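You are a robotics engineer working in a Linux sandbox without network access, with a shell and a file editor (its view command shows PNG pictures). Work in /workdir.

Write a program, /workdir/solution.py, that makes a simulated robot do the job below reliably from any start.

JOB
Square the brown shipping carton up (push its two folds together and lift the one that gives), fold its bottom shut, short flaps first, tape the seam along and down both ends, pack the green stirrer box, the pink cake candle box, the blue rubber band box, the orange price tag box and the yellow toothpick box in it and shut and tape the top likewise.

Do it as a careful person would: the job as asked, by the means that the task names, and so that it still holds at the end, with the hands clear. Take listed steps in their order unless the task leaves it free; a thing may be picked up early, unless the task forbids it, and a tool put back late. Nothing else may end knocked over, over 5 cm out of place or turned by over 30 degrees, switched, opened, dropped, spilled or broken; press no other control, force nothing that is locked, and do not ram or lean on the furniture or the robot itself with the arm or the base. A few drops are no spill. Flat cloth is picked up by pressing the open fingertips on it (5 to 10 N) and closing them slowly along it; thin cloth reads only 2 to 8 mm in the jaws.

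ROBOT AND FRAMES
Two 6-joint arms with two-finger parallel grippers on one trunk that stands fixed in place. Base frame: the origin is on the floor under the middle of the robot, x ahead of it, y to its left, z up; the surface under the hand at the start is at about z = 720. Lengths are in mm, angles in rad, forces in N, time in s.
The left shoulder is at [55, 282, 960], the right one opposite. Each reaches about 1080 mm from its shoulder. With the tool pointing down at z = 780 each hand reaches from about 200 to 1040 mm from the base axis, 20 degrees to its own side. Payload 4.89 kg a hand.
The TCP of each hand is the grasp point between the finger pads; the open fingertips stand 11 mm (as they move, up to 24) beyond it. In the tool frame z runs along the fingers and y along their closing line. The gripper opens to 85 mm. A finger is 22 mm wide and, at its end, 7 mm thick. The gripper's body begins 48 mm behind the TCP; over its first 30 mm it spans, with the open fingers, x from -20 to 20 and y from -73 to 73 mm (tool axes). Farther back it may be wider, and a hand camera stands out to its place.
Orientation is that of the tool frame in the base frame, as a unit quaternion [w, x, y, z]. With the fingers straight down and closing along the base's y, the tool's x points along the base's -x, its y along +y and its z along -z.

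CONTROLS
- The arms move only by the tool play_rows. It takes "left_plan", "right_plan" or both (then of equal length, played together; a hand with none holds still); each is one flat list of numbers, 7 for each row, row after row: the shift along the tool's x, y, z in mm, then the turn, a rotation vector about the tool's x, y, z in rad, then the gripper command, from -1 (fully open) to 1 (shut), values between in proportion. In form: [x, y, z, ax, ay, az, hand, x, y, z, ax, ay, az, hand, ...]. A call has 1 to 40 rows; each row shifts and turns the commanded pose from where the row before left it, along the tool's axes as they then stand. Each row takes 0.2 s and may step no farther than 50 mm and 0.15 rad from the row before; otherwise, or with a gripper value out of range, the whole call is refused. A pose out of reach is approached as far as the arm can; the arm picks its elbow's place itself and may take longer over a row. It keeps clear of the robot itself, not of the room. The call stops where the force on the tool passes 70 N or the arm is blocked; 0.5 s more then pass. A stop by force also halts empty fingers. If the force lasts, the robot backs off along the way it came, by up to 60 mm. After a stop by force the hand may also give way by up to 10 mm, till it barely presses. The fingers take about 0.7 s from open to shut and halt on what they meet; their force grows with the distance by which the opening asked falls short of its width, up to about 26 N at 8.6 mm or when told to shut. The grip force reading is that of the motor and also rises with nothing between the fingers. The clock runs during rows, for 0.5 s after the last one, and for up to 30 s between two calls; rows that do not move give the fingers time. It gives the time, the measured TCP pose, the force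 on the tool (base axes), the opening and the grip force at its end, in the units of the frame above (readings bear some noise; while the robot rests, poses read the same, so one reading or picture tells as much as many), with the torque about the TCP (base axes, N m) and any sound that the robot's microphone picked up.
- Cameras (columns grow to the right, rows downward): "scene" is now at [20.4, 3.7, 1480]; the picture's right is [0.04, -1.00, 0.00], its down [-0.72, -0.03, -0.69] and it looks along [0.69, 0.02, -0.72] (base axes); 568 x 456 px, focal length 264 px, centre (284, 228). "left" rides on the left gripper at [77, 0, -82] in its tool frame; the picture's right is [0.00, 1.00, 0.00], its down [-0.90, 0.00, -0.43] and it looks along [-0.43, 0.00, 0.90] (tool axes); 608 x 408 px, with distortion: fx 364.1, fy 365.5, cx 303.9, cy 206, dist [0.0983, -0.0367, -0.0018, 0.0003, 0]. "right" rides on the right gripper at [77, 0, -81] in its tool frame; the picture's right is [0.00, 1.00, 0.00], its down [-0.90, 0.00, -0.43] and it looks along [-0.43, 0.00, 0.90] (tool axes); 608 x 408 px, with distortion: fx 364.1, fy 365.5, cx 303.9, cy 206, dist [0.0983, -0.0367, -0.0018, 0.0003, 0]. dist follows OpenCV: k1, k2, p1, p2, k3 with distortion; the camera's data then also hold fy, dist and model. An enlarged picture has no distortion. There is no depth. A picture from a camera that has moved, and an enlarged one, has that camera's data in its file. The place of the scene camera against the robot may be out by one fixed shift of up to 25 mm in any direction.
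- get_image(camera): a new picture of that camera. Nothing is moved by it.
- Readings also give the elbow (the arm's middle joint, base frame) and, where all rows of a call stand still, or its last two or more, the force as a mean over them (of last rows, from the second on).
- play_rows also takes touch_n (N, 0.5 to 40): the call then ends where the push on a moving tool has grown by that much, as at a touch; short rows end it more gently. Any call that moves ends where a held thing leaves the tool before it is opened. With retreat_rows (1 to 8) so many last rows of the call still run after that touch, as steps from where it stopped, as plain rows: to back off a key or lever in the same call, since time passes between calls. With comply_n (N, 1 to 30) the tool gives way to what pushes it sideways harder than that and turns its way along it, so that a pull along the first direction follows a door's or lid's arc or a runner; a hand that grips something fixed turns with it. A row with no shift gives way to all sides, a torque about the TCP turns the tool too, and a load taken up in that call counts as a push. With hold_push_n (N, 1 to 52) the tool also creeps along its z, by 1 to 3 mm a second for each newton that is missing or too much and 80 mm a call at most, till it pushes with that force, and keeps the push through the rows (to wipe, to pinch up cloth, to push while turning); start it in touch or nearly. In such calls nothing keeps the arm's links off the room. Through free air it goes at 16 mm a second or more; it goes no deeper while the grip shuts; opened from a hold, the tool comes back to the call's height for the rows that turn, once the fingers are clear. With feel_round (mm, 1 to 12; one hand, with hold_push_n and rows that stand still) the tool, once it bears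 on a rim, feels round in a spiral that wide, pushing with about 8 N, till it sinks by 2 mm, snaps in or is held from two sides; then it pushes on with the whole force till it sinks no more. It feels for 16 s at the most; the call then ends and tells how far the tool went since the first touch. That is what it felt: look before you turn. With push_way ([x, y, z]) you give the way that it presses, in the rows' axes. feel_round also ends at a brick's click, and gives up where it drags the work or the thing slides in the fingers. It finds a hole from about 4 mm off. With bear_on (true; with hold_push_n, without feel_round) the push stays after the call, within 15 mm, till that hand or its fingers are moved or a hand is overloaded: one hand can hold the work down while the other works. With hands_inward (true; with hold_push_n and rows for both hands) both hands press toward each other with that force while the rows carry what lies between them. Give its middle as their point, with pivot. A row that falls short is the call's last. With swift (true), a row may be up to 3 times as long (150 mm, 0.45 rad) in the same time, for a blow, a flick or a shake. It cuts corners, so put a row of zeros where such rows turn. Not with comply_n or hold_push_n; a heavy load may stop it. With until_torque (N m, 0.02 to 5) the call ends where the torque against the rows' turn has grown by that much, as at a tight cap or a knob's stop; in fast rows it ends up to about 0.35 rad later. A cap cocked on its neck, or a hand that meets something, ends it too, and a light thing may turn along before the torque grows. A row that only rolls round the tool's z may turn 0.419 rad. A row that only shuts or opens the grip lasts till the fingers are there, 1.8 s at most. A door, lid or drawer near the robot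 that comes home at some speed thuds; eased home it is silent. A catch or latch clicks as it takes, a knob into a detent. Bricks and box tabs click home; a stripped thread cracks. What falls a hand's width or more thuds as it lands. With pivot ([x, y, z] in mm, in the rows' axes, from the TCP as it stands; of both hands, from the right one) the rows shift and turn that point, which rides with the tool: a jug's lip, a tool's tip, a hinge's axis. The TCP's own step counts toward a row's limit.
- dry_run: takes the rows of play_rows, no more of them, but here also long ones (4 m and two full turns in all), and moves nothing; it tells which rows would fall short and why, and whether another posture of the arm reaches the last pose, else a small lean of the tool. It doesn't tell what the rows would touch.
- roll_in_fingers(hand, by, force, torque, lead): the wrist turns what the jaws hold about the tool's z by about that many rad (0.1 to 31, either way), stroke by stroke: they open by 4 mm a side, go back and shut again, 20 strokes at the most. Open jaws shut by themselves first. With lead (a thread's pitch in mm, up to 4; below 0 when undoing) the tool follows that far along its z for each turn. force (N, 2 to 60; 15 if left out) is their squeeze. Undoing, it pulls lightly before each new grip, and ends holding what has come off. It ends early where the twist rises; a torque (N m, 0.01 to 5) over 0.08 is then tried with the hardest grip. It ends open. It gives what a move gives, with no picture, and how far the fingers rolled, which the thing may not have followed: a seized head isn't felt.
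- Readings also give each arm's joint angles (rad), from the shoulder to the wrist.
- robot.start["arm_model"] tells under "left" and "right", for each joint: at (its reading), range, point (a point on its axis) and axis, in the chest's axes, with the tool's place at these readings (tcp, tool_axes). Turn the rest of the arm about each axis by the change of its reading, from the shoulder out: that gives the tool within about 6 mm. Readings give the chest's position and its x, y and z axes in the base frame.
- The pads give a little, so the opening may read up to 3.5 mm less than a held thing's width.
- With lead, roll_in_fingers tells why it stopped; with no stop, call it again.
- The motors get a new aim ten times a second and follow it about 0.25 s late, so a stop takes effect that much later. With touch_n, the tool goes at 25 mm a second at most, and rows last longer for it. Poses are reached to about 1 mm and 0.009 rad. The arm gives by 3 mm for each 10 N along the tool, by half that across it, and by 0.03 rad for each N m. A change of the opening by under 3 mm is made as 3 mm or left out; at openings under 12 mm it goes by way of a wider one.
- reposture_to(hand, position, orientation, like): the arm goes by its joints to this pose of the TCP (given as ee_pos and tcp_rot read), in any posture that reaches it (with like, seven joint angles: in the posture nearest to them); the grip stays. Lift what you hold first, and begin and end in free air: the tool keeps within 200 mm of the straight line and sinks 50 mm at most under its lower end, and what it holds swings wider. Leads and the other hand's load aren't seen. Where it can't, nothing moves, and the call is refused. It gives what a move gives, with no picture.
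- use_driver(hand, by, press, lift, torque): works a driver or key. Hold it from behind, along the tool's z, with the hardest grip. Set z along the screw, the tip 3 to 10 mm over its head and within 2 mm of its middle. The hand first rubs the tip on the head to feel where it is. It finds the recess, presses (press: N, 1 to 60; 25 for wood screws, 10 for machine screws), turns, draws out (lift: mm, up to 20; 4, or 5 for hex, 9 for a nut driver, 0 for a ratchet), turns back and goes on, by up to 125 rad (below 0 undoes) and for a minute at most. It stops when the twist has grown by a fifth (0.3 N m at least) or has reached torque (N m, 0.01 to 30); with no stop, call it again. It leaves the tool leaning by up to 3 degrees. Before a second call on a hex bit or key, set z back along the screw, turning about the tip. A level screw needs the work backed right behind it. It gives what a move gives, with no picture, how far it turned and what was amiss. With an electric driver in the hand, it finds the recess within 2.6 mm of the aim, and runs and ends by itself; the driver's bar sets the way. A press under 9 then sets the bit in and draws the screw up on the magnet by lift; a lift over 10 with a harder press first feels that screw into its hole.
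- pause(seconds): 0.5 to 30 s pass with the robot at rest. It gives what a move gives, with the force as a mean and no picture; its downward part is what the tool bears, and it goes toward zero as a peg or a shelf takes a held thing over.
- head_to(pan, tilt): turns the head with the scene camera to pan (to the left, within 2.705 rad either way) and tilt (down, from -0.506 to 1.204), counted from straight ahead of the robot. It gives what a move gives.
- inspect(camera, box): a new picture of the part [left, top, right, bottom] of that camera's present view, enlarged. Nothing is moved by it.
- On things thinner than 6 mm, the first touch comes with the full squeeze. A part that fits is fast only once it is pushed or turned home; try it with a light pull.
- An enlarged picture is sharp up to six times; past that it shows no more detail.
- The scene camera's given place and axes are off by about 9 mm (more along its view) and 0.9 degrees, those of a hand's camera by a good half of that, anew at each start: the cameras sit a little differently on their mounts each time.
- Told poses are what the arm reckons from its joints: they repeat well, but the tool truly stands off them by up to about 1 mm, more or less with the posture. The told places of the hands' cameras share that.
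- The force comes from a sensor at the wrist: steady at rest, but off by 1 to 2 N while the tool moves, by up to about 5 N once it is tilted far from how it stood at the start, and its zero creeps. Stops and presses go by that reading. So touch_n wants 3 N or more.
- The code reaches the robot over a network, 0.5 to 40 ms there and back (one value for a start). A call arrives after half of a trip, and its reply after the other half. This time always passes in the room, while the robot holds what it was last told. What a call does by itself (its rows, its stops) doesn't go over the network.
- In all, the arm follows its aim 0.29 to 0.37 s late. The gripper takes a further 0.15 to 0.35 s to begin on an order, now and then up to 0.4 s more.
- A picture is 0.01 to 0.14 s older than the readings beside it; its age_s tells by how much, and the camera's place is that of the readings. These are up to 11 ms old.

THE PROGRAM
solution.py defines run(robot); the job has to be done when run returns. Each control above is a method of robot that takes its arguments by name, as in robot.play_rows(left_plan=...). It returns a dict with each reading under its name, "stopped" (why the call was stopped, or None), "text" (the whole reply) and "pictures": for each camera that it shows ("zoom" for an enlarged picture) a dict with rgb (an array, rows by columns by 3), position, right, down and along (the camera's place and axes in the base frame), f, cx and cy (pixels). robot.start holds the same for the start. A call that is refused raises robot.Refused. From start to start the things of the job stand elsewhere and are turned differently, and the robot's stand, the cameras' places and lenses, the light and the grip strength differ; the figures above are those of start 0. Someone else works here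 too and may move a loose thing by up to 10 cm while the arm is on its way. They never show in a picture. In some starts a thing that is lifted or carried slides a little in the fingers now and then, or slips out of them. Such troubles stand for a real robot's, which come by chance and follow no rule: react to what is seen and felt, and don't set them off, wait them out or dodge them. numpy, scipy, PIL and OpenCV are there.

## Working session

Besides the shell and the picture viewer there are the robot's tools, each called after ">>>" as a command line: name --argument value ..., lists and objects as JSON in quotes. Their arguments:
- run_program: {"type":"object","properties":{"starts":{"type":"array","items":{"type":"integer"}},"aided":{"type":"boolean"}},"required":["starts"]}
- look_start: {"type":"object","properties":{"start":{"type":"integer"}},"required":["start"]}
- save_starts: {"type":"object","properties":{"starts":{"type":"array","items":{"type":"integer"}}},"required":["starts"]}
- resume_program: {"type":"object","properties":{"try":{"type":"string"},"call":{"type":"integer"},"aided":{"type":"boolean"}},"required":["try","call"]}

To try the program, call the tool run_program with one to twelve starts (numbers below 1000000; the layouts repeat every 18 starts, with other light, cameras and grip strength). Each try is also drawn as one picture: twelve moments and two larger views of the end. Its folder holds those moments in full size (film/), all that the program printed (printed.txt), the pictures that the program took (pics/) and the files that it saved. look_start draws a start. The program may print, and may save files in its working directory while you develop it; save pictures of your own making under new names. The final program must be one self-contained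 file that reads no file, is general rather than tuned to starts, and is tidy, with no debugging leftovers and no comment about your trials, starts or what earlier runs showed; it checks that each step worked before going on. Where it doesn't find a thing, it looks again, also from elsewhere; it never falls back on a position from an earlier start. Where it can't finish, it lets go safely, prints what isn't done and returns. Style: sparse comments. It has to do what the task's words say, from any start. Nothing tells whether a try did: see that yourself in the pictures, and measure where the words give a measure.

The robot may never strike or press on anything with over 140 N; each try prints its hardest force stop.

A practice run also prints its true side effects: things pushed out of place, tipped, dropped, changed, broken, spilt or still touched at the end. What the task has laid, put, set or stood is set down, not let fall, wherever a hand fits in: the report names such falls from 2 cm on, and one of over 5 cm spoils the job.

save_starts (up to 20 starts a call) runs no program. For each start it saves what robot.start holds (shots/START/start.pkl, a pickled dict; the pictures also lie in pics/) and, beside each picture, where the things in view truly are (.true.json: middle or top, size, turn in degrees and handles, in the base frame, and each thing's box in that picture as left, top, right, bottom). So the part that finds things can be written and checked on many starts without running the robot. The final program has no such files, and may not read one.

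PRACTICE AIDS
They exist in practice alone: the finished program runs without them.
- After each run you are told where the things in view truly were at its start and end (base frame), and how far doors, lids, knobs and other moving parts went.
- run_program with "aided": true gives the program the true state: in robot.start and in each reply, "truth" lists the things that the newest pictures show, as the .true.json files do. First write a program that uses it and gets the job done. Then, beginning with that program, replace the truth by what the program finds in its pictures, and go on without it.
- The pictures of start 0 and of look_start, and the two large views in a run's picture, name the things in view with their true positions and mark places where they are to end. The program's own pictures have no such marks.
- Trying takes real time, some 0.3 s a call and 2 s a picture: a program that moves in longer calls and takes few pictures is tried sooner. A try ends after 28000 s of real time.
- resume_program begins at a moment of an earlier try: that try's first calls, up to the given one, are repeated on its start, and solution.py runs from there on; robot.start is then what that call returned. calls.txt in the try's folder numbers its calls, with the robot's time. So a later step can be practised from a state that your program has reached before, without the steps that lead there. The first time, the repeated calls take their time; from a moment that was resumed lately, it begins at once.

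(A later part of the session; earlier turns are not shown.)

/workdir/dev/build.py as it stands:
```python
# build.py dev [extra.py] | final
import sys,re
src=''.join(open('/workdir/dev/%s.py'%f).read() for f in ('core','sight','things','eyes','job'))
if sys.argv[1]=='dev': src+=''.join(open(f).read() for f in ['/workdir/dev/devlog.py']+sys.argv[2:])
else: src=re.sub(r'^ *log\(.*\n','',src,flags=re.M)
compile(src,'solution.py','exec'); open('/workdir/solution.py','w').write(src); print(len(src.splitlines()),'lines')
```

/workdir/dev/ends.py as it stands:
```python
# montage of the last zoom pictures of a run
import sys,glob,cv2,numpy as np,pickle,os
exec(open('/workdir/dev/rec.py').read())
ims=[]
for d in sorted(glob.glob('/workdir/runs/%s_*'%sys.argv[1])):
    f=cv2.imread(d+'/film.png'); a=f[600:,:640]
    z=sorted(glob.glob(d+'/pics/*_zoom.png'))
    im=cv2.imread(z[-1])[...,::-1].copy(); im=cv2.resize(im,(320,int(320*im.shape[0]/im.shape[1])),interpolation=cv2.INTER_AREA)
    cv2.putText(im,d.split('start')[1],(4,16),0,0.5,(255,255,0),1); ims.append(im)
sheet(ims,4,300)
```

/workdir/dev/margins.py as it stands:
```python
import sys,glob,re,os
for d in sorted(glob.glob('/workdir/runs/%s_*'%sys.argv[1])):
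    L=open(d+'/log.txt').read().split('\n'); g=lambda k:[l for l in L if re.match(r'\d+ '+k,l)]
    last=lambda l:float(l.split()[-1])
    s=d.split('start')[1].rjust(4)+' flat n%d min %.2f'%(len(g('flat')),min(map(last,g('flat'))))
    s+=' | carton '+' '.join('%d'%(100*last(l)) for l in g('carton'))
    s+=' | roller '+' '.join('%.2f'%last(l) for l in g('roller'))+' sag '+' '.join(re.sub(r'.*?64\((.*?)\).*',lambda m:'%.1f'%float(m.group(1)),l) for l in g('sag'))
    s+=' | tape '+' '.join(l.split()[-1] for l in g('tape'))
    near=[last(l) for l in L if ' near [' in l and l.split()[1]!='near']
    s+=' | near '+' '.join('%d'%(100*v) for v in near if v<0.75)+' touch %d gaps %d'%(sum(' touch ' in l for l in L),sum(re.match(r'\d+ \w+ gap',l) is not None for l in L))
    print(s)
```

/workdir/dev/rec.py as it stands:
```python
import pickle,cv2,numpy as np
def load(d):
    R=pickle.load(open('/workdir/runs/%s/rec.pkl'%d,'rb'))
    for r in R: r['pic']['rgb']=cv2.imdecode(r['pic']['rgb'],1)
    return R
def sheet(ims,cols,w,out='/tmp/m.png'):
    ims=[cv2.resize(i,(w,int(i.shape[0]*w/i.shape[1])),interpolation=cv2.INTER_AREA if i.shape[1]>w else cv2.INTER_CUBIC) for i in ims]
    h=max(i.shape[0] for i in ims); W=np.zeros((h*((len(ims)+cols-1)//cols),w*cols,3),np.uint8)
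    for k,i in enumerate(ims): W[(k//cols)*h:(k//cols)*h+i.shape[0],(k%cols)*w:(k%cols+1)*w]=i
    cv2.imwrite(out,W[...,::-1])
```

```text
truly, at the end (base frame, mm): brown shipping carton middle [707.0, 12.0, 772.0], turned -4.0 degrees; brown shipping carton front top flap middle [704.0, -23.0, 823.0], turned to 90.3 degrees (shut 90.0, open 0.0); red tape gun middle [813.0, -499.0, 749.0], turned -6.0 degrees; long goods board middle [798.0, 220.0, 730.0], turned -88.0 degrees; brown shipping carton left top flap middle [634.0, -52.0, 819.0], turned to 90.0 degrees (shut 90.0, open 0.0); brown shipping carton right top flap middle [775.0, -66.0, 819.0], turned to 90.0 degrees (shut 90.0, open 0.0); brown shipping carton back top flap middle [705.0, -96.0, 823.0], turned to 90.2 degrees (shut 90.0, open 0.0); brown shipping carton front bottom flap middle [704.0, -23.0, 722.0], turned to 90.0 degrees (shut 90.0, open 0.0); brown shipping carton left wall middle [598.0, -51.0, 772.0], turned to 87.3 degrees (shut 90.0, open 0.0); short goods board middle [763.0, -318.0, 726.0], turned -89.0 degrees; brown shipping carton right wall middle [811.0, -67.0, 772.0], turned to 87.3 degrees (shut 90.0, open 0.0); rubber ball middle [923.0, 224.0, 754.0], turned -88.0 degrees; brown shipping carton back wall middle [702.0, -131.0, 772.0], turned to 92.7 degrees (shut 90.0, open 0.0)
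truly, parts that move: brown shipping carton left wall turns from 90 (shut) to 0 (open) degrees: 2 at the start, 2 to 134.8 on the way, 87.3 at the end; brown shipping carton left bottom flap turns from 90 (shut) to 0 (open) degrees: 0 at the start, 0 to 92.4 on the way, 89.7 at the end; brown shipping carton right bottom flap turns from 90 (shut) to 0 (open) degrees: -0 at the start, -0 to 91.4 on the way, 89.7 at the end; brown shipping carton left top flap turns from 90 (shut) to 0 (open) degrees: 0 at the start, 0 to 90 on the way, 90 at the end; brown shipping carton back bottom flap turns from 90 (shut) to 0 (open) degrees: 0 at the start, 0 to 90.4 on the way, 90 at the end; brown shipping carton front bottom flap turns from 90 (shut) to 0 (open) degrees: 0 at the start, 0 to 90.3 on the way, 90 at the end; brown shipping carton back wall turns from 90 (shut) to 0 (open) degrees: 178 at the start, 45.2 to 178 on the way, 92.7 at the end; brown shipping carton back top flap turns from 90 (shut) to 0 (open) degrees: 0 at the start, -95.7 to 90.3 on the way, 90.2 at the end
The carton is packed, shut and taped.

start 1977: the program ran to its end; ended at 609 s after 380 calls; force stops 0; side effects: none; picture: runs/046_start1977/film.png
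truly, at the start (base frame, mm): brown shipping carton middle [762.0, -97.0, 722.0], turned -96.0 degrees; green stirrer box middle [609.0, 152.0, 747.0], turned -104.0 degrees; brown shipping carton inside top [718.0, -93.0, 793.0], turned -96.0 degrees; pink cake candle box middle [707.0, 113.0, 745.0], turned -88.0 degrees; blue rubber band box middle [745.0, -402.0, 749.0], turned -95.0 degrees; orange price tag box middle [789.0, 110.0, 746.0], turned -95.0 degrees; yellow toothpick box middle [655.0, -398.0, 747.0], turned -89.0 degrees; short goods board middle [703.0, -401.0, 726.0], turned -92.0 degrees; red tape gun middle [760.0, -573.0, 749.0], turned 10.0 degrees; brown shipping carton right bottom flap middle [663.0, -263.0, 724.0], turned to -0.0 degrees (shut 90.0, open 0.0); brown shipping carton right wall middle [745.0, -272.0, 724.0], turned to 2.0 degrees (shut 90.0, open 0.0); brown shipping carton back wall middle [748.0, -237.0, 731.0], turned to 178.0 degrees (shut 90.0, open 0.0); brown shipping carton back bottom flap middle [662.0, -228.0, 731.0], turned to 0.0 degrees (shut 90.0, open 0.0); brown shipping carton right top flap middle [827.0, -280.0, 724.0], turned to -0.0 degrees (shut 90.0, open 0.0); long goods board middle [747.0, 112.0, 730.0], turned -92.0 degrees; brown shipping carton back top flap middle [834.0, -245.0, 731.0], turned to 0.0 degrees (shut 90.0, open 0.0)
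truly, at the end (base frame, mm): brown shipping carton middle [695.0, -47.0, 772.0], turned -4.0 degrees; green stirrer box middle [743.0, -122.0, 742.0], turned -93.0 degrees; brown shipping carton front top flap middle [693.0, -83.0, 823.0], turned to 90.3 degrees (shut 90.0, open 0.0); long goods board middle [747.0, 112.0, 730.0], turned -92.0 degrees; red tape gun middle [767.0, -590.0, 749.0], turned -5.0 degrees; brown shipping carton left top flap middle [623.0, -113.0, 819.0], turned to 90.0 degrees (shut 90.0, open 0.0); brown shipping carton right top flap middle [765.0, -125.0, 819.0], turned to 90.0 degrees (shut 90.0, open 0.0); rubber ball middle [872.0, 107.0, 754.0], turned -92.0 degrees; brown shipping carton back top flap middle [695.0, -156.0, 823.0], turned to 90.2 degrees (shut 90.0, open 0.0); brown shipping carton front bottom flap middle [693.0, -83.0, 722.0], turned to 90.0 degrees (shut 90.0, open 0.0); brown shipping carton left wall middle [587.0, -113.0, 772.0], turned to 87.3 degrees (shut 90.0, open 0.0); brown shipping carton right wall middle [801.0, -126.0, 772.0], turned to 87.3 degrees (shut 90.0, open 0.0); short goods board middle [703.0, -401.0, 726.0], turned -92.0 degrees; brown shipping carton back wall middle [693.0, -191.0, 772.0], turned to 92.7 degrees (shut 90.0, open 0.0)
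truly, parts that move: brown shipping carton right bottom flap turns from 90 (shut) to 0 (open) degrees: -0 at the start, -0 to 93.2 on the way, 89.7 at the end; brown shipping carton right wall turns from 90 (shut) to 0 (open) degrees: 2 at the start, 2 to 134.7 on the way, 87.3 at the end; brown shipping carton back wall turns from 90 (shut) to 0 (open) degrees: 178 at the start, 45.3 to 178 on the way, 92.7 at the end; brown shipping carton back bottom flap turns from 90 (shut) to 0 (open) degrees: 0 at the start, 0 to 90.4 on the way, 90 at the end; brown shipping carton right top flap turns from 90 (shut) to 0 (open) degrees: -0 at the start, -0 to 91 on the way, 90 at the end; brown shipping carton back top flap turns from 90 (shut) to 0 (open) degrees: 0 at the start, -96 to 90.4 on the way, 90.2 at the end; brown shipping carton left bottom flap turns from 90 (shut) to 0 (open) degrees: 0 at the start, 0 to 94.1 on the way, 89.7 at the end; brown shipping carton left wall turns from 90 (shut) to 0 (open) degrees: 2 at the start, 2 to 134.7 on the way, 87.3 at the end
The carton is packed, shut and taped.

start 1990: the program ran to its end; ended at 615 s after 398 calls; force stops 0; side effects: none; picture: runs/046_start1990/film.png
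truly, at the start (base frame, mm): brown shipping carton middle [731.0, 14.0, 722.0], turned -99.0 degrees; green stirrer box middle [626.0, 227.0, 747.0], turned -93.0 degrees; brown shipping carton inside top [687.0, 21.0, 793.0], turned -99.0 degrees; pink cake candle box middle [711.0, 225.0, 745.0], turned -87.0 degrees; blue rubber band box middle [735.0, -312.0, 749.0], turned -92.0 degrees; orange price tag box middle [793.0, 223.0, 746.0], turned -94.0 degrees; yellow toothpick box middle [645.0, -313.0, 747.0], turned -86.0 degrees; long goods board middle [751.0, 224.0, 730.0], turned -91.0 degrees; brown shipping carton left bottom flap middle [655.0, 62.0, 728.0], turned to 0.0 degrees (shut 90.0, open 0.0); rubber ball middle [876.0, 221.0, 754.0], turned -91.0 degrees; brown shipping carton left wall middle [736.0, 49.0, 728.0], turned to 2.0 degrees (shut 90.0, open 0.0); brown shipping carton front bottom flap middle [645.0, 28.0, 722.0], turned to 0.0 degrees (shut 90.0, open 0.0); brown shipping carton back bottom flap middle [624.0, -111.0, 731.0], turned to 0.0 degrees (shut 90.0, open 0.0); brown shipping carton left top flap middle [818.0, 36.0, 728.0], turned to 0.0 degrees (shut 90.0, open 0.0); brown shipping carton back wall middle [709.0, -124.0, 731.0], turned to 178.0 degrees (shut 90.0, open 0.0); brown shipping carton front top flap middle [816.0, 1.0, 722.0], turned to 0.0 degrees (shut 90.0, open 0.0)
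truly, at the end (base frame, mm): brown shipping carton middle [692.0, 16.0, 772.0], turned -3.0 degrees; green stirrer box middle [739.0, -59.0, 742.0], turned -93.0 degrees; brown shipping carton front top flap middle [690.0, -20.0, 823.0], turned to 90.3 degrees (shut 90.0, open 0.0); long goods board middle [751.0, 224.0, 730.0], turned -91.0 degrees; red tape gun middle [772.0, -504.0, 749.0], turned -4.0 degrees; brown shipping carton left top flap middle [620.0, -50.0, 819.0], turned to 90.0 degrees (shut 90.0, open 0.0); brown shipping carton right top flap middle [762.0, -62.0, 819.0], turned to 90.0 degrees (shut 90.0, open 0.0); brown shipping carton back top flap middle [692.0, -92.0, 823.0], turned to 90.2 degrees (shut 90.0, open 0.0); rubber ball middle [876.0, 221.0, 754.0], turned -91.0 degrees; brown shipping carton left wall middle [585.0, -50.0, 772.0], turned to 87.3 degrees (shut 90.0, open 0.0); brown shipping carton right wall middle [798.0, -63.0, 772.0], turned to 87.3 degrees (shut 90.0, open 0.0); short goods board middle [693.0, -313.0, 726.0], turned -89.0 degrees; brown shipping carton back wall middle [690.0, -128.0, 772.0], turned to 92.7 degrees (shut 90.0, open 0.0)
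truly, parts that move: brown shipping carton left bottom flap turns from 90 (shut) to 0 (open) degrees: 0 at the start, 0 to 91.6 on the way, 89.7 at the end; brown shipping carton left wall turns from 90 (shut) to 0 (open) degrees: 2 at the start, 2 to 134.8 on the way, 87.3 at the end; brown shipping carton front bottom flap turns from 90 (shut) to 0 (open) degrees: 0 at the start, 0 to 90.3 on the way, 90 at the end; brown shipping carton back bottom flap turns from 90 (shut) to 0 (open) degrees: 0 at the start, 0 to 90.3 on the way, 90 at the end; brown shipping carton left top flap turns from 90 (shut) to 0 (open) degrees: 0 at the start, 0 to 90 on the way, 90 at the end; brown shipping carton back wall turns from 90 (shut) to 0 (open) degrees: 178 at the start, 45.3 to 178 on the way, 92.7 at the end; brown shipping carton front top flap turns from 90 (shut) to 0 (open) degrees: 0 at the start, -95.8 to 90.3 on the way, 90.3 at the end; brown shipping carton right bottom flap turns from 90 (shut) to 0 (open) degrees: -0 at the start, -0 to 90.6 on the way, 89.7 at the end
The carton is packed, shut and taped.

start 2010: the program ran to its end; ended at 596 s after 387 calls; force stops 0; side effects: none; picture: runs/046_start2010/film.png
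truly, at the start (base frame, mm): brown shipping carton middle [795.0, 8.0, 722.0], turned -72.0 degrees; green stirrer box middle [708.0, 220.0, 747.0], turned 69.0 degrees; brown shipping carton inside top [752.0, -5.0, 793.0], turned -72.0 degrees; pink cake candle box middle [810.0, 222.0, 745.0], turned -86.0 degrees; blue rubber band box middle [845.0, -316.0, 749.0], turned -91.0 degrees; orange price tag box middle [898.0, 199.0, 746.0], turned 126.0 degrees; yellow toothpick box middle [755.0, -320.0, 747.0], turned -85.0 degrees; short goods board middle [803.0, -318.0, 726.0], turned -88.0 degrees; brown shipping carton right bottom flap middle [769.0, -184.0, 724.0], turned to -0.0 degrees (shut 90.0, open 0.0); brown shipping carton back bottom flap middle [755.0, -151.0, 731.0], turned to 0.0 degrees (shut 90.0, open 0.0); long goods board middle [850.0, 222.0, 730.0], turned -90.0 degrees; red tape gun middle [884.0, -485.0, 749.0], turned 14.0 degrees; brown shipping carton back wall middle [837.0, -125.0, 731.0], turned to 178.0 degrees (shut 90.0, open 0.0); rubber ball middle [975.0, 222.0, 754.0], turned -90.0 degrees; brown shipping carton left wall middle [784.0, 42.0, 728.0], turned to 2.0 degrees (shut 90.0, open 0.0); brown shipping carton left bottom flap middle [706.0, 17.0, 728.0], turned to 0.0 degrees (shut 90.0, open 0.0)
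truly, at the end (base frame, mm): brown shipping carton middle [749.0, 15.0, 772.0], turned -3.0 degrees; green stirrer box middle [795.0, -58.0, 742.0], turned 88.0 degrees; brown shipping carton front top flap middle [747.0, -21.0, 823.0], turned to 90.3 degrees (shut 90.0, open 0.0); red tape gun middle [892.0, -500.0, 749.0], turned -2.0 degrees; brown shipping carton left top flap middle [678.0, -52.0, 819.0], turned to 90.0 degrees (shut 90.0, open 0.0); long goods board middle [850.0, 222.0, 730.0], turned -90.0 degrees; brown shipping carton right top flap middle [820.0, -62.0, 819.0], turned to 90.0 degrees (shut 90.0, open 0.0); brown shipping carton back top flap middle [750.0, -93.0, 823.0], turned to 90.2 degrees (shut 90.0, open 0.0); brown shipping carton front bottom flap middle [747.0, -21.0, 722.0], turned to 90.0 degrees (shut 90.0, open 0.0); brown shipping carton left wall middle [642.0, -52.0, 772.0], turned to 87.3 degrees (shut 90.0, open 0.0); short goods board middle [803.0, -318.0, 726.0], turned -88.0 degrees; brown shipping carton right wall middle [855.0, -62.0, 772.0], turned to 87.3 degrees (shut 90.0, open 0.0); rubber ball middle [975.0, 222.0, 754.0], turned -90.0 degrees; brown shipping carton left bottom flap middle [678.0, -52.0, 725.0], turned to 89.7 degrees (shut 90.0, open 0.0); brown shipping carton back wall middle [748.0, -129.0, 772.0], turned to 92.7 degrees (shut 90.0, open 0.0)
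truly, parts that move: brown shipping carton right bottom flap turns from 90 (shut) to 0 (open) degrees: -0 at the start, -0 to 91.9 on the way, 89.7 at the end; brown shipping carton back bottom flap turns from 90 (shut) to 0 (open) degrees: 0 at the start, 0 to 90.4 on the way, 90 at the end; brown shipping carton back wall turns from 90 (shut) to 0 (open) degrees: 178 at the start, 45 to 178 on the way, 92.7 at the end; brown shipping carton left wall turns from 90 (shut) to 0 (open) degrees: 2 at the start, 2 to 135 on the way, 87.3 at the end; brown shipping carton left bottom flap turns from 90 (shut) to 0 (open) degrees: 0 at the start, 0 to 91.6 on the way, 89.7 at the end; brown shipping carton left top flap turns from 90 (shut) to 0 (open) degrees: 0 at the start, 0 to 90 on the way, 90 at the end; brown shipping carton front top flap turns from 90 (shut) to 0 (open) degrees: 0 at the start, -95.2 to 90.3 on the way, 90.3 at the end; brown shipping carton right wall turns from 90 (shut) to 0 (open) degrees: 2 at the start, 2 to 135 on the way, 87.3 at the end
The carton is packed, shut and taped.

start 2029: the program ran to its end; ended at 618 s after 391 calls; force stops 0; side effects: none; picture: runs/046_start2029/film.png
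truly, at the start (base frame, mm): brown shipping carton middle [792.0, 17.0, 722.0], turned -99.0 degrees; green stirrer box middle [725.0, 222.0, 747.0], turned -92.0 degrees; brown shipping carton inside top [748.0, 24.0, 793.0], turned -99.0 degrees; pink cake candle box middle [810.0, 222.0, 745.0], turned -86.0 degrees; blue rubber band box middle [840.0, -330.0, 749.0], turned -95.0 degrees; orange price tag box middle [897.0, 265.0, 746.0], turned -80.0 degrees; yellow toothpick box middle [750.0, -327.0, 747.0], turned -89.0 degrees; brown shipping carton right bottom flap middle [682.0, -142.0, 724.0], turned to -0.0 degrees (shut 90.0, open 0.0); brown shipping carton back bottom flap middle [684.0, -107.0, 731.0], turned to 0.0 degrees (shut 90.0, open 0.0); brown shipping carton back wall middle [769.0, -121.0, 731.0], turned to 178.0 degrees (shut 90.0, open 0.0); short goods board middle [798.0, -329.0, 726.0], turned -92.0 degrees; long goods board middle [850.0, 222.0, 730.0], turned -90.0 degrees; brown shipping carton back top flap middle [854.0, -135.0, 731.0], turned to 0.0 degrees (shut 90.0, open 0.0); brown shipping carton left bottom flap middle [716.0, 65.0, 728.0], turned to 0.0 degrees (shut 90.0, open 0.0); brown shipping carton front bottom flap middle [706.0, 31.0, 722.0], turned to 0.0 degrees (shut 90.0, open 0.0); rubber ball middle [975.0, 222.0, 754.0], turned -90.0 degrees
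truly, at the end (base frame, mm): brown shipping carton middle [753.0, 11.0, 772.0], turned -5.0 degrees; green stirrer box middle [798.0, -63.0, 742.0], turned -95.0 degrees; brown shipping carton front top flap middle [750.0, -24.0, 823.0], turned to 90.3 degrees (shut 90.0, open 0.0); red tape gun middle [852.0, -495.0, 749.0], turned -7.0 degrees; brown shipping carton left top flap middle [679.0, -53.0, 819.0], turned to 90.0 degrees (shut 90.0, open 0.0); long goods board middle [850.0, 222.0, 730.0], turned -90.0 degrees; brown shipping carton right top flap middle [821.0, -68.0, 819.0], turned to 90.0 degrees (shut 90.0, open 0.0); brown shipping carton back top flap middle [750.0, -97.0, 823.0], turned to 90.2 degrees (shut 90.0, open 0.0); brown shipping carton front bottom flap middle [750.0, -24.0, 722.0], turned to 90.0 degrees (shut 90.0, open 0.0); short goods board middle [798.0, -329.0, 726.0], turned -92.0 degrees; brown shipping carton left wall middle [644.0, -52.0, 772.0], turned to 87.3 degrees (shut 90.0, open 0.0); brown shipping carton right wall middle [857.0, -70.0, 772.0], turned to 87.3 degrees (shut 90.0, open 0.0); rubber ball middle [975.0, 222.0, 754.0], turned -90.0 degrees; brown shipping carton left bottom flap middle [679.0, -53.0, 725.0], turned to 89.7 degrees (shut 90.0, open 0.0); brown shipping carton back wall middle [747.0, -132.0, 772.0], turned to 92.7 degrees (shut 90.0, open 0.0)
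truly, parts that move: brown shipping carton right bottom flap turns from 90 (shut) to 0 (open) degrees: -0 at the start, -0 to 91.7 on the way, 89.7 at the end; brown shipping carton back bottom flap turns from 90 (shut) to 0 (open) degrees: 0 at the start, 0 to 90.4 on the way, 90 at the end; brown shipping carton back wall turns from 90 (shut) to 0 (open) degrees: 178 at the start, 45.3 to 178 on the way, 92.7 at the end; brown shipping carton back top flap turns from 90 (shut) to 0 (open) degrees: 0 at the start, -94 to 90.3 on the way, 90.2 at the end; brown shipping carton left bottom flap turns from 90 (shut) to 0 (open) degrees: 0 at the start, 0 to 91.9 on the way, 89.7 at the end; brown shipping carton front bottom flap turns from 90 (shut) to 0 (open) degrees: 0 at the start, 0 to 90.3 on the way, 90 at the end; brown shipping carton left wall turns from 90 (shut) to 0 (open) degrees: 2 at the start, 2 to 134.7 on the way, 87.3 at the end; brown shipping carton left top flap turns from 90 (shut) to 0 (open) degrees: 0 at the start, 0 to 90 on the way, 90 at the end
The carton is packed, shut and taped.

start 2048: the program ran to its end; ended at 657 s after 408 calls; force stops 0; side effects: none; picture: runs/046_start2048/film.png
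truly, at the start (base frame, mm): brown shipping carton middle [769.0, 6.0, 722.0], turned -93.0 degrees; green stirrer box middle [611.0, 241.0, 747.0], turned -76.0 degrees; brown shipping carton inside top [725.0, 9.0, 793.0], turned -93.0 degrees; pink cake candle box middle [710.0, 222.0, 745.0], turned -86.0 degrees; blue rubber band box middle [759.0, -325.0, 749.0], turned -99.0 degrees; orange price tag box middle [792.0, 222.0, 746.0], turned -93.0 degrees; yellow toothpick box middle [670.0, -315.0, 747.0], turned -93.0 degrees; brown shipping carton back bottom flap middle [675.0, -129.0, 731.0], turned to 0.0 degrees (shut 90.0, open 0.0); short goods board middle [717.0, -320.0, 726.0], turned -96.0 degrees; brown shipping carton back wall middle [761.0, -134.0, 731.0], turned to 178.0 degrees (shut 90.0, open 0.0); brown shipping carton back top flap middle [847.0, -138.0, 731.0], turned to 0.0 degrees (shut 90.0, open 0.0); red tape gun middle [748.0, -485.0, 749.0], turned 8.0 degrees; brown shipping carton front bottom flap middle [683.0, 11.0, 722.0], turned to 0.0 degrees (shut 90.0, open 0.0); brown shipping carton left bottom flap middle [689.0, 46.0, 728.0], turned to 0.0 degrees (shut 90.0, open 0.0); long goods board middle [750.0, 222.0, 730.0], turned -90.0 degrees; brown shipping carton left wall middle [771.0, 41.0, 728.0], turned to 2.0 degrees (shut 90.0, open 0.0)
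truly, at the end (base frame, mm): brown shipping carton middle [693.0, 11.0, 772.0], turned -3.0 degrees; green stirrer box middle [740.0, -63.0, 742.0], turned -93.0 degrees; brown shipping carton front top flap middle [691.0, -24.0, 823.0], turned to 90.3 degrees (shut 90.0, open 0.0); red tape gun middle [756.0, -502.0, 749.0], turned -7.0 degrees; long goods board middle [750.0, 222.0, 730.0], turned -90.0 degrees; brown shipping carton left top flap middle [621.0, -55.0, 819.0], turned to 90.0 degrees (shut 90.0, open 0.0); brown shipping carton right top flap middle [763.0, -66.0, 819.0], turned to 90.0 degrees (shut 90.0, open 0.0); brown shipping carton back top flap middle [693.0, -97.0, 823.0], turned to 90.2 degrees (shut 90.0, open 0.0); rubber ball middle [875.0, 222.0, 754.0], turned -90.0 degrees; brown shipping carton left wall middle [585.0, -54.0, 772.0], turned to 87.3 degrees (shut 90.0, open 0.0); short goods board middle [717.0, -320.0, 726.0], turned -96.0 degrees; brown shipping carton right wall middle [798.0, -67.0, 772.0], turned to 87.3 degrees (shut 90.0, open 0.0); brown shipping carton left bottom flap middle [621.0, -55.0, 725.0], turned to 89.7 degrees (shut 90.0, open 0.0); brown shipping carton back wall middle [690.0, -132.0, 772.0], turned to 92.7 degrees (shut 90.0, open 0.0)
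truly, parts that move: brown shipping carton back bottom flap turns from 90 (shut) to 0 (open) degrees: 0 at the start, 0 to 90.4 on the way, 90 at the end; brown shipping carton back wall turns from 90 (shut) to 0 (open) degrees: 178 at the start, 45.3 to 178 on the way, 92.7 at the end; brown shipping carton back top flap turns from 90 (shut) to 0 (open) degrees: 0 at the start, -95.5 to 90.3 on the way, 90.2 at the end; brown shipping carton front bottom flap turns from 90 (shut) to 0 (open) degrees: 0 at the start, 0 to 90.3 on the way, 90 at the end; brown shipping carton left bottom flap turns from 90 (shut) to 0 (open) degrees: 0 at the start, 0 to 91.9 on the way, 89.7 at the end; brown shipping carton left wall turns from 90 (shut) to 0 (open) degrees: 2 at the start, 2 to 134.7 on the way, 87.3 at the end; brown shipping carton right bottom flap turns from 90 (shut) to 0 (open) degrees: -0 at the start, -0 to 92.2 on the way, 89.7 at the end; brown shipping carton right wall turns from 90 (shut) to 0 (open) degrees: 2 at the start, 2 to 134.7 on the way, 87.3 at the end
The carton is packed, shut and taped.

start 2068: the program ran to its end; ended at 607 s after 385 calls; force stops 0; side effects: none; picture: runs/046_start2068/film.png
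truly, at the start (base frame, mm): brown shipping carton middle [793.0, -46.0, 722.0], turned -89.0 degrees; green stirrer box middle [662.0, 178.0, 747.0], turned -94.0 degrees; brown shipping carton inside top [749.0, -47.0, 793.0], turned -89.0 degrees; pink cake candle box middle [747.0, 176.0, 745.0], turned -88.0 degrees; blue rubber band box middle [764.0, -378.0, 749.0], turned -95.0 degrees; orange price tag box middle [829.0, 174.0, 746.0], turned -95.0 degrees; yellow toothpick box middle [674.0, -376.0, 747.0], turned -89.0 degrees; brown shipping carton back bottom flap middle [709.0, -188.0, 731.0], turned to 0.0 degrees (shut 90.0, open 0.0); brown shipping carton right bottom flap middle [714.0, -223.0, 724.0], turned to -0.0 degrees (shut 90.0, open 0.0); long goods board middle [787.0, 175.0, 730.0], turned -92.0 degrees; brown shipping carton front bottom flap middle [707.0, -48.0, 722.0], turned to 0.0 degrees (shut 90.0, open 0.0); brown shipping carton left bottom flap middle [710.0, -13.0, 728.0], turned to 0.0 degrees (shut 90.0, open 0.0); short goods board middle [722.0, -377.0, 726.0], turned -92.0 degrees; brown shipping carton back wall middle [796.0, -186.0, 731.0], turned to 178.0 degrees (shut 90.0, open 0.0); brown shipping carton left wall middle [793.0, -11.0, 728.0], turned to 2.0 degrees (shut 90.0, open 0.0); rubber ball middle [912.0, 171.0, 754.0], turned -92.0 degrees
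truly, at the end (base frame, mm): brown shipping carton middle [707.0, -38.0, 772.0], turned -2.0 degrees; green stirrer box middle [755.0, -111.0, 742.0], turned -92.0 degrees; brown shipping carton front top flap middle [705.0, -73.0, 823.0], turned to 90.3 degrees (shut 90.0, open 0.0); red tape gun middle [810.0, -554.0, 749.0], turned -6.0 degrees; long goods board middle [787.0, 175.0, 730.0], turned -92.0 degrees; brown shipping carton left top flap middle [636.0, -105.0, 819.0], turned to 90.0 degrees (shut 90.0, open 0.0); brown shipping carton right top flap middle [778.0, -114.0, 819.0], turned to 90.0 degrees (shut 90.0, open 0.0); brown shipping carton back top flap middle [709.0, -146.0, 823.0], turned to 90.2 degrees (shut 90.0, open 0.0); brown shipping carton front bottom flap middle [705.0, -73.0, 722.0], turned to 90.0 degrees (shut 90.0, open 0.0); brown shipping carton left wall middle [601.0, -106.0, 772.0], turned to 87.3 degrees (shut 90.0, open 0.0); short goods board middle [722.0, -377.0, 726.0], turned -92.0 degrees; rubber ball middle [912.0, 171.0, 754.0], turned -92.0 degrees; brown shipping carton right wall middle [814.0, -113.0, 772.0], turned to 87.3 degrees (shut 90.0, open 0.0); brown shipping carton back wall middle [708.0, -181.0, 772.0], turned to 92.7 degrees (shut 90.0, open 0.0)
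truly, parts that move: brown shipping carton back bottom flap turns from 90 (shut) to 0 (open) degrees: 0 at the start, 0 to 90.3 on the way, 90 at the end; brown shipping carton right bottom flap turns from 90 (shut) to 0 (open) degrees: -0 at the start, -0 to 90.3 on the way, 89.7 at the end; brown shipping carton front bottom flap turns from 90 (shut) to 0 (open) degrees: 0 at the start, 0 to 90.3 on the way, 90 at the end; brown shipping carton left bottom flap turns from 90 (shut) to 0 (open) degrees: 0 at the start, 0 to 93 on the way, 89.7 at the end; brown shipping carton back wall turns from 90 (shut) to 0 (open) degrees: 178 at the start, 45.3 to 178 on the way, 92.7 at the end; brown shipping carton left wall turns from 90 (shut) to 0 (open) degrees: 2 at the start, 2 to 134.7 on the way, 87.3 at the end; brown shipping carton left top flap turns from 90 (shut) to 0 (open) degrees: 0 at the start, 0 to 90 on the way, 90 at the end; brown shipping carton right wall turns from 90 (shut) to 0 (open) degrees: 2 at the start, 2 to 134.7 on the way, 87.3 at the end
The carton is packed, shut and taped.
```

```bash
cd /workdir; python3 dev/margins.py 046 | cut -c1-210; python3 dev/ends.py 046; grep -h " calibrated " runs/04[46]_*/log.txt | grep -oE "\[[^]]*\] *$" | python3 -c "
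import sys,numpy as np
a=np.array([[float(v) for v in l.strip()[1:-1].split()] for l in sys.stdin]); print('calib min',np.sort(a.min(1))[:6],'mean',np.sort(a.mean(1))[:6].round(),len(a))"; grep -E " (green|pink|blue|orange|yellow) (near|gap|down|packed|touch)| gun " runs/046_start2048/log.txt | cut -c1-110 | tail -42
```

```text
1864 flat n6 min 0.66 | carton 99 86 52 89 89 89 84 88 88 89 88 88 89 89 88 53 85 | roller 0.97 0.97 sag -0.0 -0.1 | tape 0.31 0.73 0.92 0.37 0.34 0.73 0.89 0.40 | near 0 touch 1 gaps 5
1884 flat n6 min 0.65 | carton 98 84 56 89 89 83 82 88 88 89 90 88 89 90 87 62 86 | roller 0.94 0.95 sag 2.9 1.1 | tape 0.40 0.70 0.91 0.37 0.32 0.69 0.90 0.33 | near 22 touch 0 gaps 6
1903 flat n6 min 0.69 | carton 91 86 61 88 88 97 85 90 91 93 95 92 95 95 89 69 85 | roller 0.97 0.97 sag 2.1 1.8 | tape 0.29 0.70 0.91 0.38 0.28 0.68 0.85 0.41 | near  touch 0 gaps 5
1922 flat n6 min 0.65 | carton 81 92 69 88 88 81 91 95 96 90 92 90 92 93 91 69 88 | roller 0.97 0.97 sag 0.4 1.0 | tape 0.33 0.72 0.94 0.35 0.32 0.72 0.88 0.41 | near  touch 0 gaps 5
1942 flat n6 min 0.63 | carton 76 77 67 89 89 70 87 89 89 90 92 90 89 88 85 70 88 | roller 0.97 0.96 sag 1.0 2.2 | tape 0.37 0.71 0.84 0.40 0.33 0.68 0.76 0.36 | near  touch 0 gaps 5
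1961 flat n4 min 0.71 | carton 80 93 64 91 91 92 85 91 90 89 90 89 90 91 90 67 87 | roller 0.97 0.96 sag 0.2 0.1 | tape 0.37 0.72 0.93 0.37 0.35 0.72 0.91 0.36 | near  touch 0 gaps 5
1977 flat n4 min 0.65 | carton 99 75 51 88 90 91 81 90 91 90 91 91 91 91 87 51 89 | roller 0.95 0.95 sag 2.7 2.7 | tape 0.38 0.72 0.76 0.40 0.40 0.69 0.77 0.44 | near  touch 1 gaps 5
1990 flat n6 min 0.65 | carton 77 91 48 90 90 92 87 90 89 91 93 92 92 93 93 56 86 | roller 0.98 0.96 sag 0.6 1.8 | tape 0.27 0.70 0.86 0.40 0.30 0.70 0.84 0.44 | near 0 touch 0 gaps 6
2010 flat n6 min 0.67 | carton 73 89 57 83 86 93 88 90 88 89 90 88 90 93 89 61 84 | roller 0.96 0.94 sag 0.1 0.7 | tape 0.36 0.71 0.93 0.39 0.36 0.70 0.90 0.51 | near  touch 0 gaps 5
2029 flat n6 min 0.71 | carton 77 91 67 88 87 99 88 93 93 93 93 90 93 93 93 67 85 | roller 0.95 0.96 sag 0.9 2.1 | tape 0.34 0.68 0.90 0.35 0.37 0.68 0.90 0.46 | near 0 touch 1 gaps 5
2048 flat n6 min 0.68 | carton 97 87 69 88 88 92 87 92 91 91 91 93 93 92 89 63 88 | roller 0.90 0.96 0.97 sag 15.1 1.3 1.0 | tape 0.23 0.70 0.88 0.44 0.31 0.70 0.84 0.50 | near 0 touch 1 gaps 5
2068 flat n6 min 0.67 | carton 78 81 63 87 88 75 83 91 90 89 90 89 89 90 89 66 91 | roller 0.95 0.95 sag 1.9 1.3 | tape 0.28 0.72 0.89 0.39 0.28 0.69 0.76 0.44 | near 32 touch 0 gaps 5
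calib min [58.6 63.2 63.6 64.6 65.1 65.9] mean [79. 79. 80. 80. 81. 81.] 24
150 gun at [ 749.9 -487.7  749. ] 7.6
158 gun 22.0 [0.  3.6 2.8]
173 gun down [-0.9 -0.5 18.2] [ 0.6  1.9 -0.1]
174 gun down [-1.  -0.5 18.4] [ 0.6  1.7 -0.8]
175 gun down [-0.4 -0.4 18.3] [-0.2  1.9 -0.1]
182 gun at [ 754.1 -504.5  749. ] -8.0
190 gun 22.0 [-1.2  1.6  3.6]
268 gun down [-0.9 -1.7 -0.2] [0.1 2.3 0.2]
322 green near [611.4 241.1 -75.8 747.4   0.8  -0. ] 1.00
328 green gap 44.0 [611.4 241.1 747.4] -75.8
341 green down 0.00 [ 0.9  0.  22.5 -1.6] 7 [ 0.6 -0.4 -1.1]
348 green near [736.1 -63.3  87.8 739.2   3.   -0. ] 0.94
350 green packed [ 49.   -1.1 -33.5] {1: 757.0, -1: 727.0} 
355 pink near [710.6 222.3 -86.1 744.9  -0.1   0. ] 1.00
358 pink touch [ 0.   0.3 13.1] [-0.2  0.2  1.5] [-6.  2.  3.] [1.  0.1 0. ]
361 pink near [704.5 216.3 -84.  744.9  -0.1   0. ] 0.00
363 pink near [652.5 238.2 -83.9 745.1  -0.    0. ] 1.00
369 pink gap 48.8 [652.5 238.2 745.1] -83.9
382 pink down 0.00 [ 0.1  0.  16.8  0.2] 7 [0.5 0.  0. ]
388 pink near [642.  -61.1  88.6 737.2   5.4   0. ] 1.00
390 pink packed [-45.2  -1.8 -35.5] {1: 757.0, -1: 753.0} 
395 blue near [ 761.  -325.2   80.2  750.8    1.     0. ] 1.00
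401 blue gap 50.8 [ 761.  -325.2  750.8] 80.2
414 blue down 1.6 [-1.1 -0.  20.   0.7] 7 [-0.1 -0.2  0.8]
420 blue near [734.8 -63.4  88.2 774.7   0.5  -0. ] 0.99
423 blue packed [47.5 -1.3  1.9] {1: 791.0, -1: 753.0} 
440 orange near [792.3 221.8  87.1 745.9   0.3  -0. ] 1.00
446 orange gap 39.2 [792.3 221.8 745.9] 87.1
459 orange down 0.00 [-0.8  0.  19.9  0.6] 7 [ 0.3  0.1 -0.3]
465 orange near [640.2 -59.2  88.4 767.1   0.1  -0. ] 0.99
467 orange packed [-46.7   0.2  -5.6] {1: 791.0, -1: 781.0} 
471 yellow near [ 671.4 -314.6   86.4  748.1    0.4    0. ] 1.00
477 yellow gap 41.2 [ 671.4 -314.6  748.1] 86.4
489 yellow down 0.00 [ 0.2 -0.  19.   0.3] 7 [-0.1 -0.8  0.9]
494 yellow near [640.4 -60.3  88.3 797.1   0.7   0. ] 0.99
497 yellow packed [-46.3  -0.9  24.3] {1: 791.0, -1: 811.0} 
559 gun at [ 754.3 -504.9  749. ] -7.1
568 gun 22.0 [0.9 1.6 0.6]
650 gun down [-0.3 -0.6 -1. ] [-0.3  1.7 -1.6]
656 gun at [ 757.3 -504.4  749. ] -7.8
```

View /tmp/m.png

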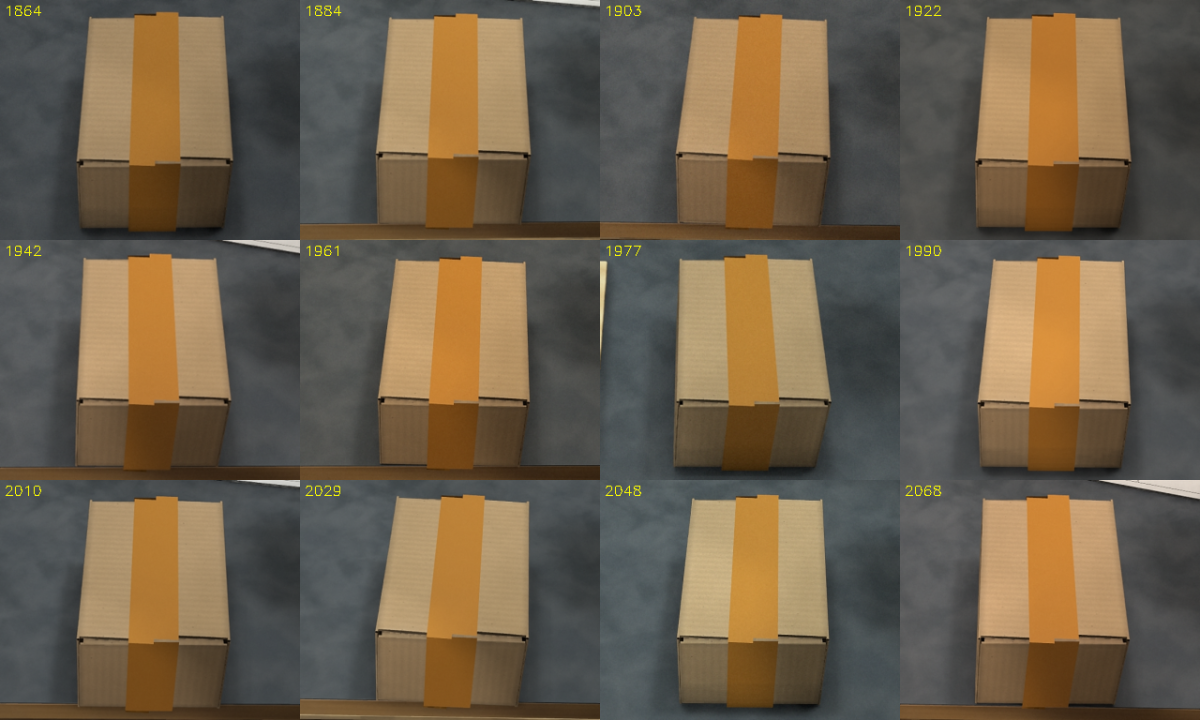

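```bash
cd /workdir; wc -l dev/core.py dev/sight.py dev/things.py dev/eyes.py dev/job.py; cp solution.py dev/old/dev_c.py; python3 dev/build.py final; wc -l solution.py; python3 -m py_compile solution.py && echo ok; grep -n "log(\|pickle\|open(" solution.py | head
```

```text
  173 dev/core.py
  211 dev/sight.py
   80 dev/things.py
  257 dev/eyes.py
  792 dev/job.py
 1513 total
1469 lines
1469 solution.py
ok
185:        self.warmth = np.log((rgb[..., 0] + 0.015) / (rgb[..., 2] + 0.015))
863:            opened = self.push_open(flat)
875:    def push_open(self, flat):
```

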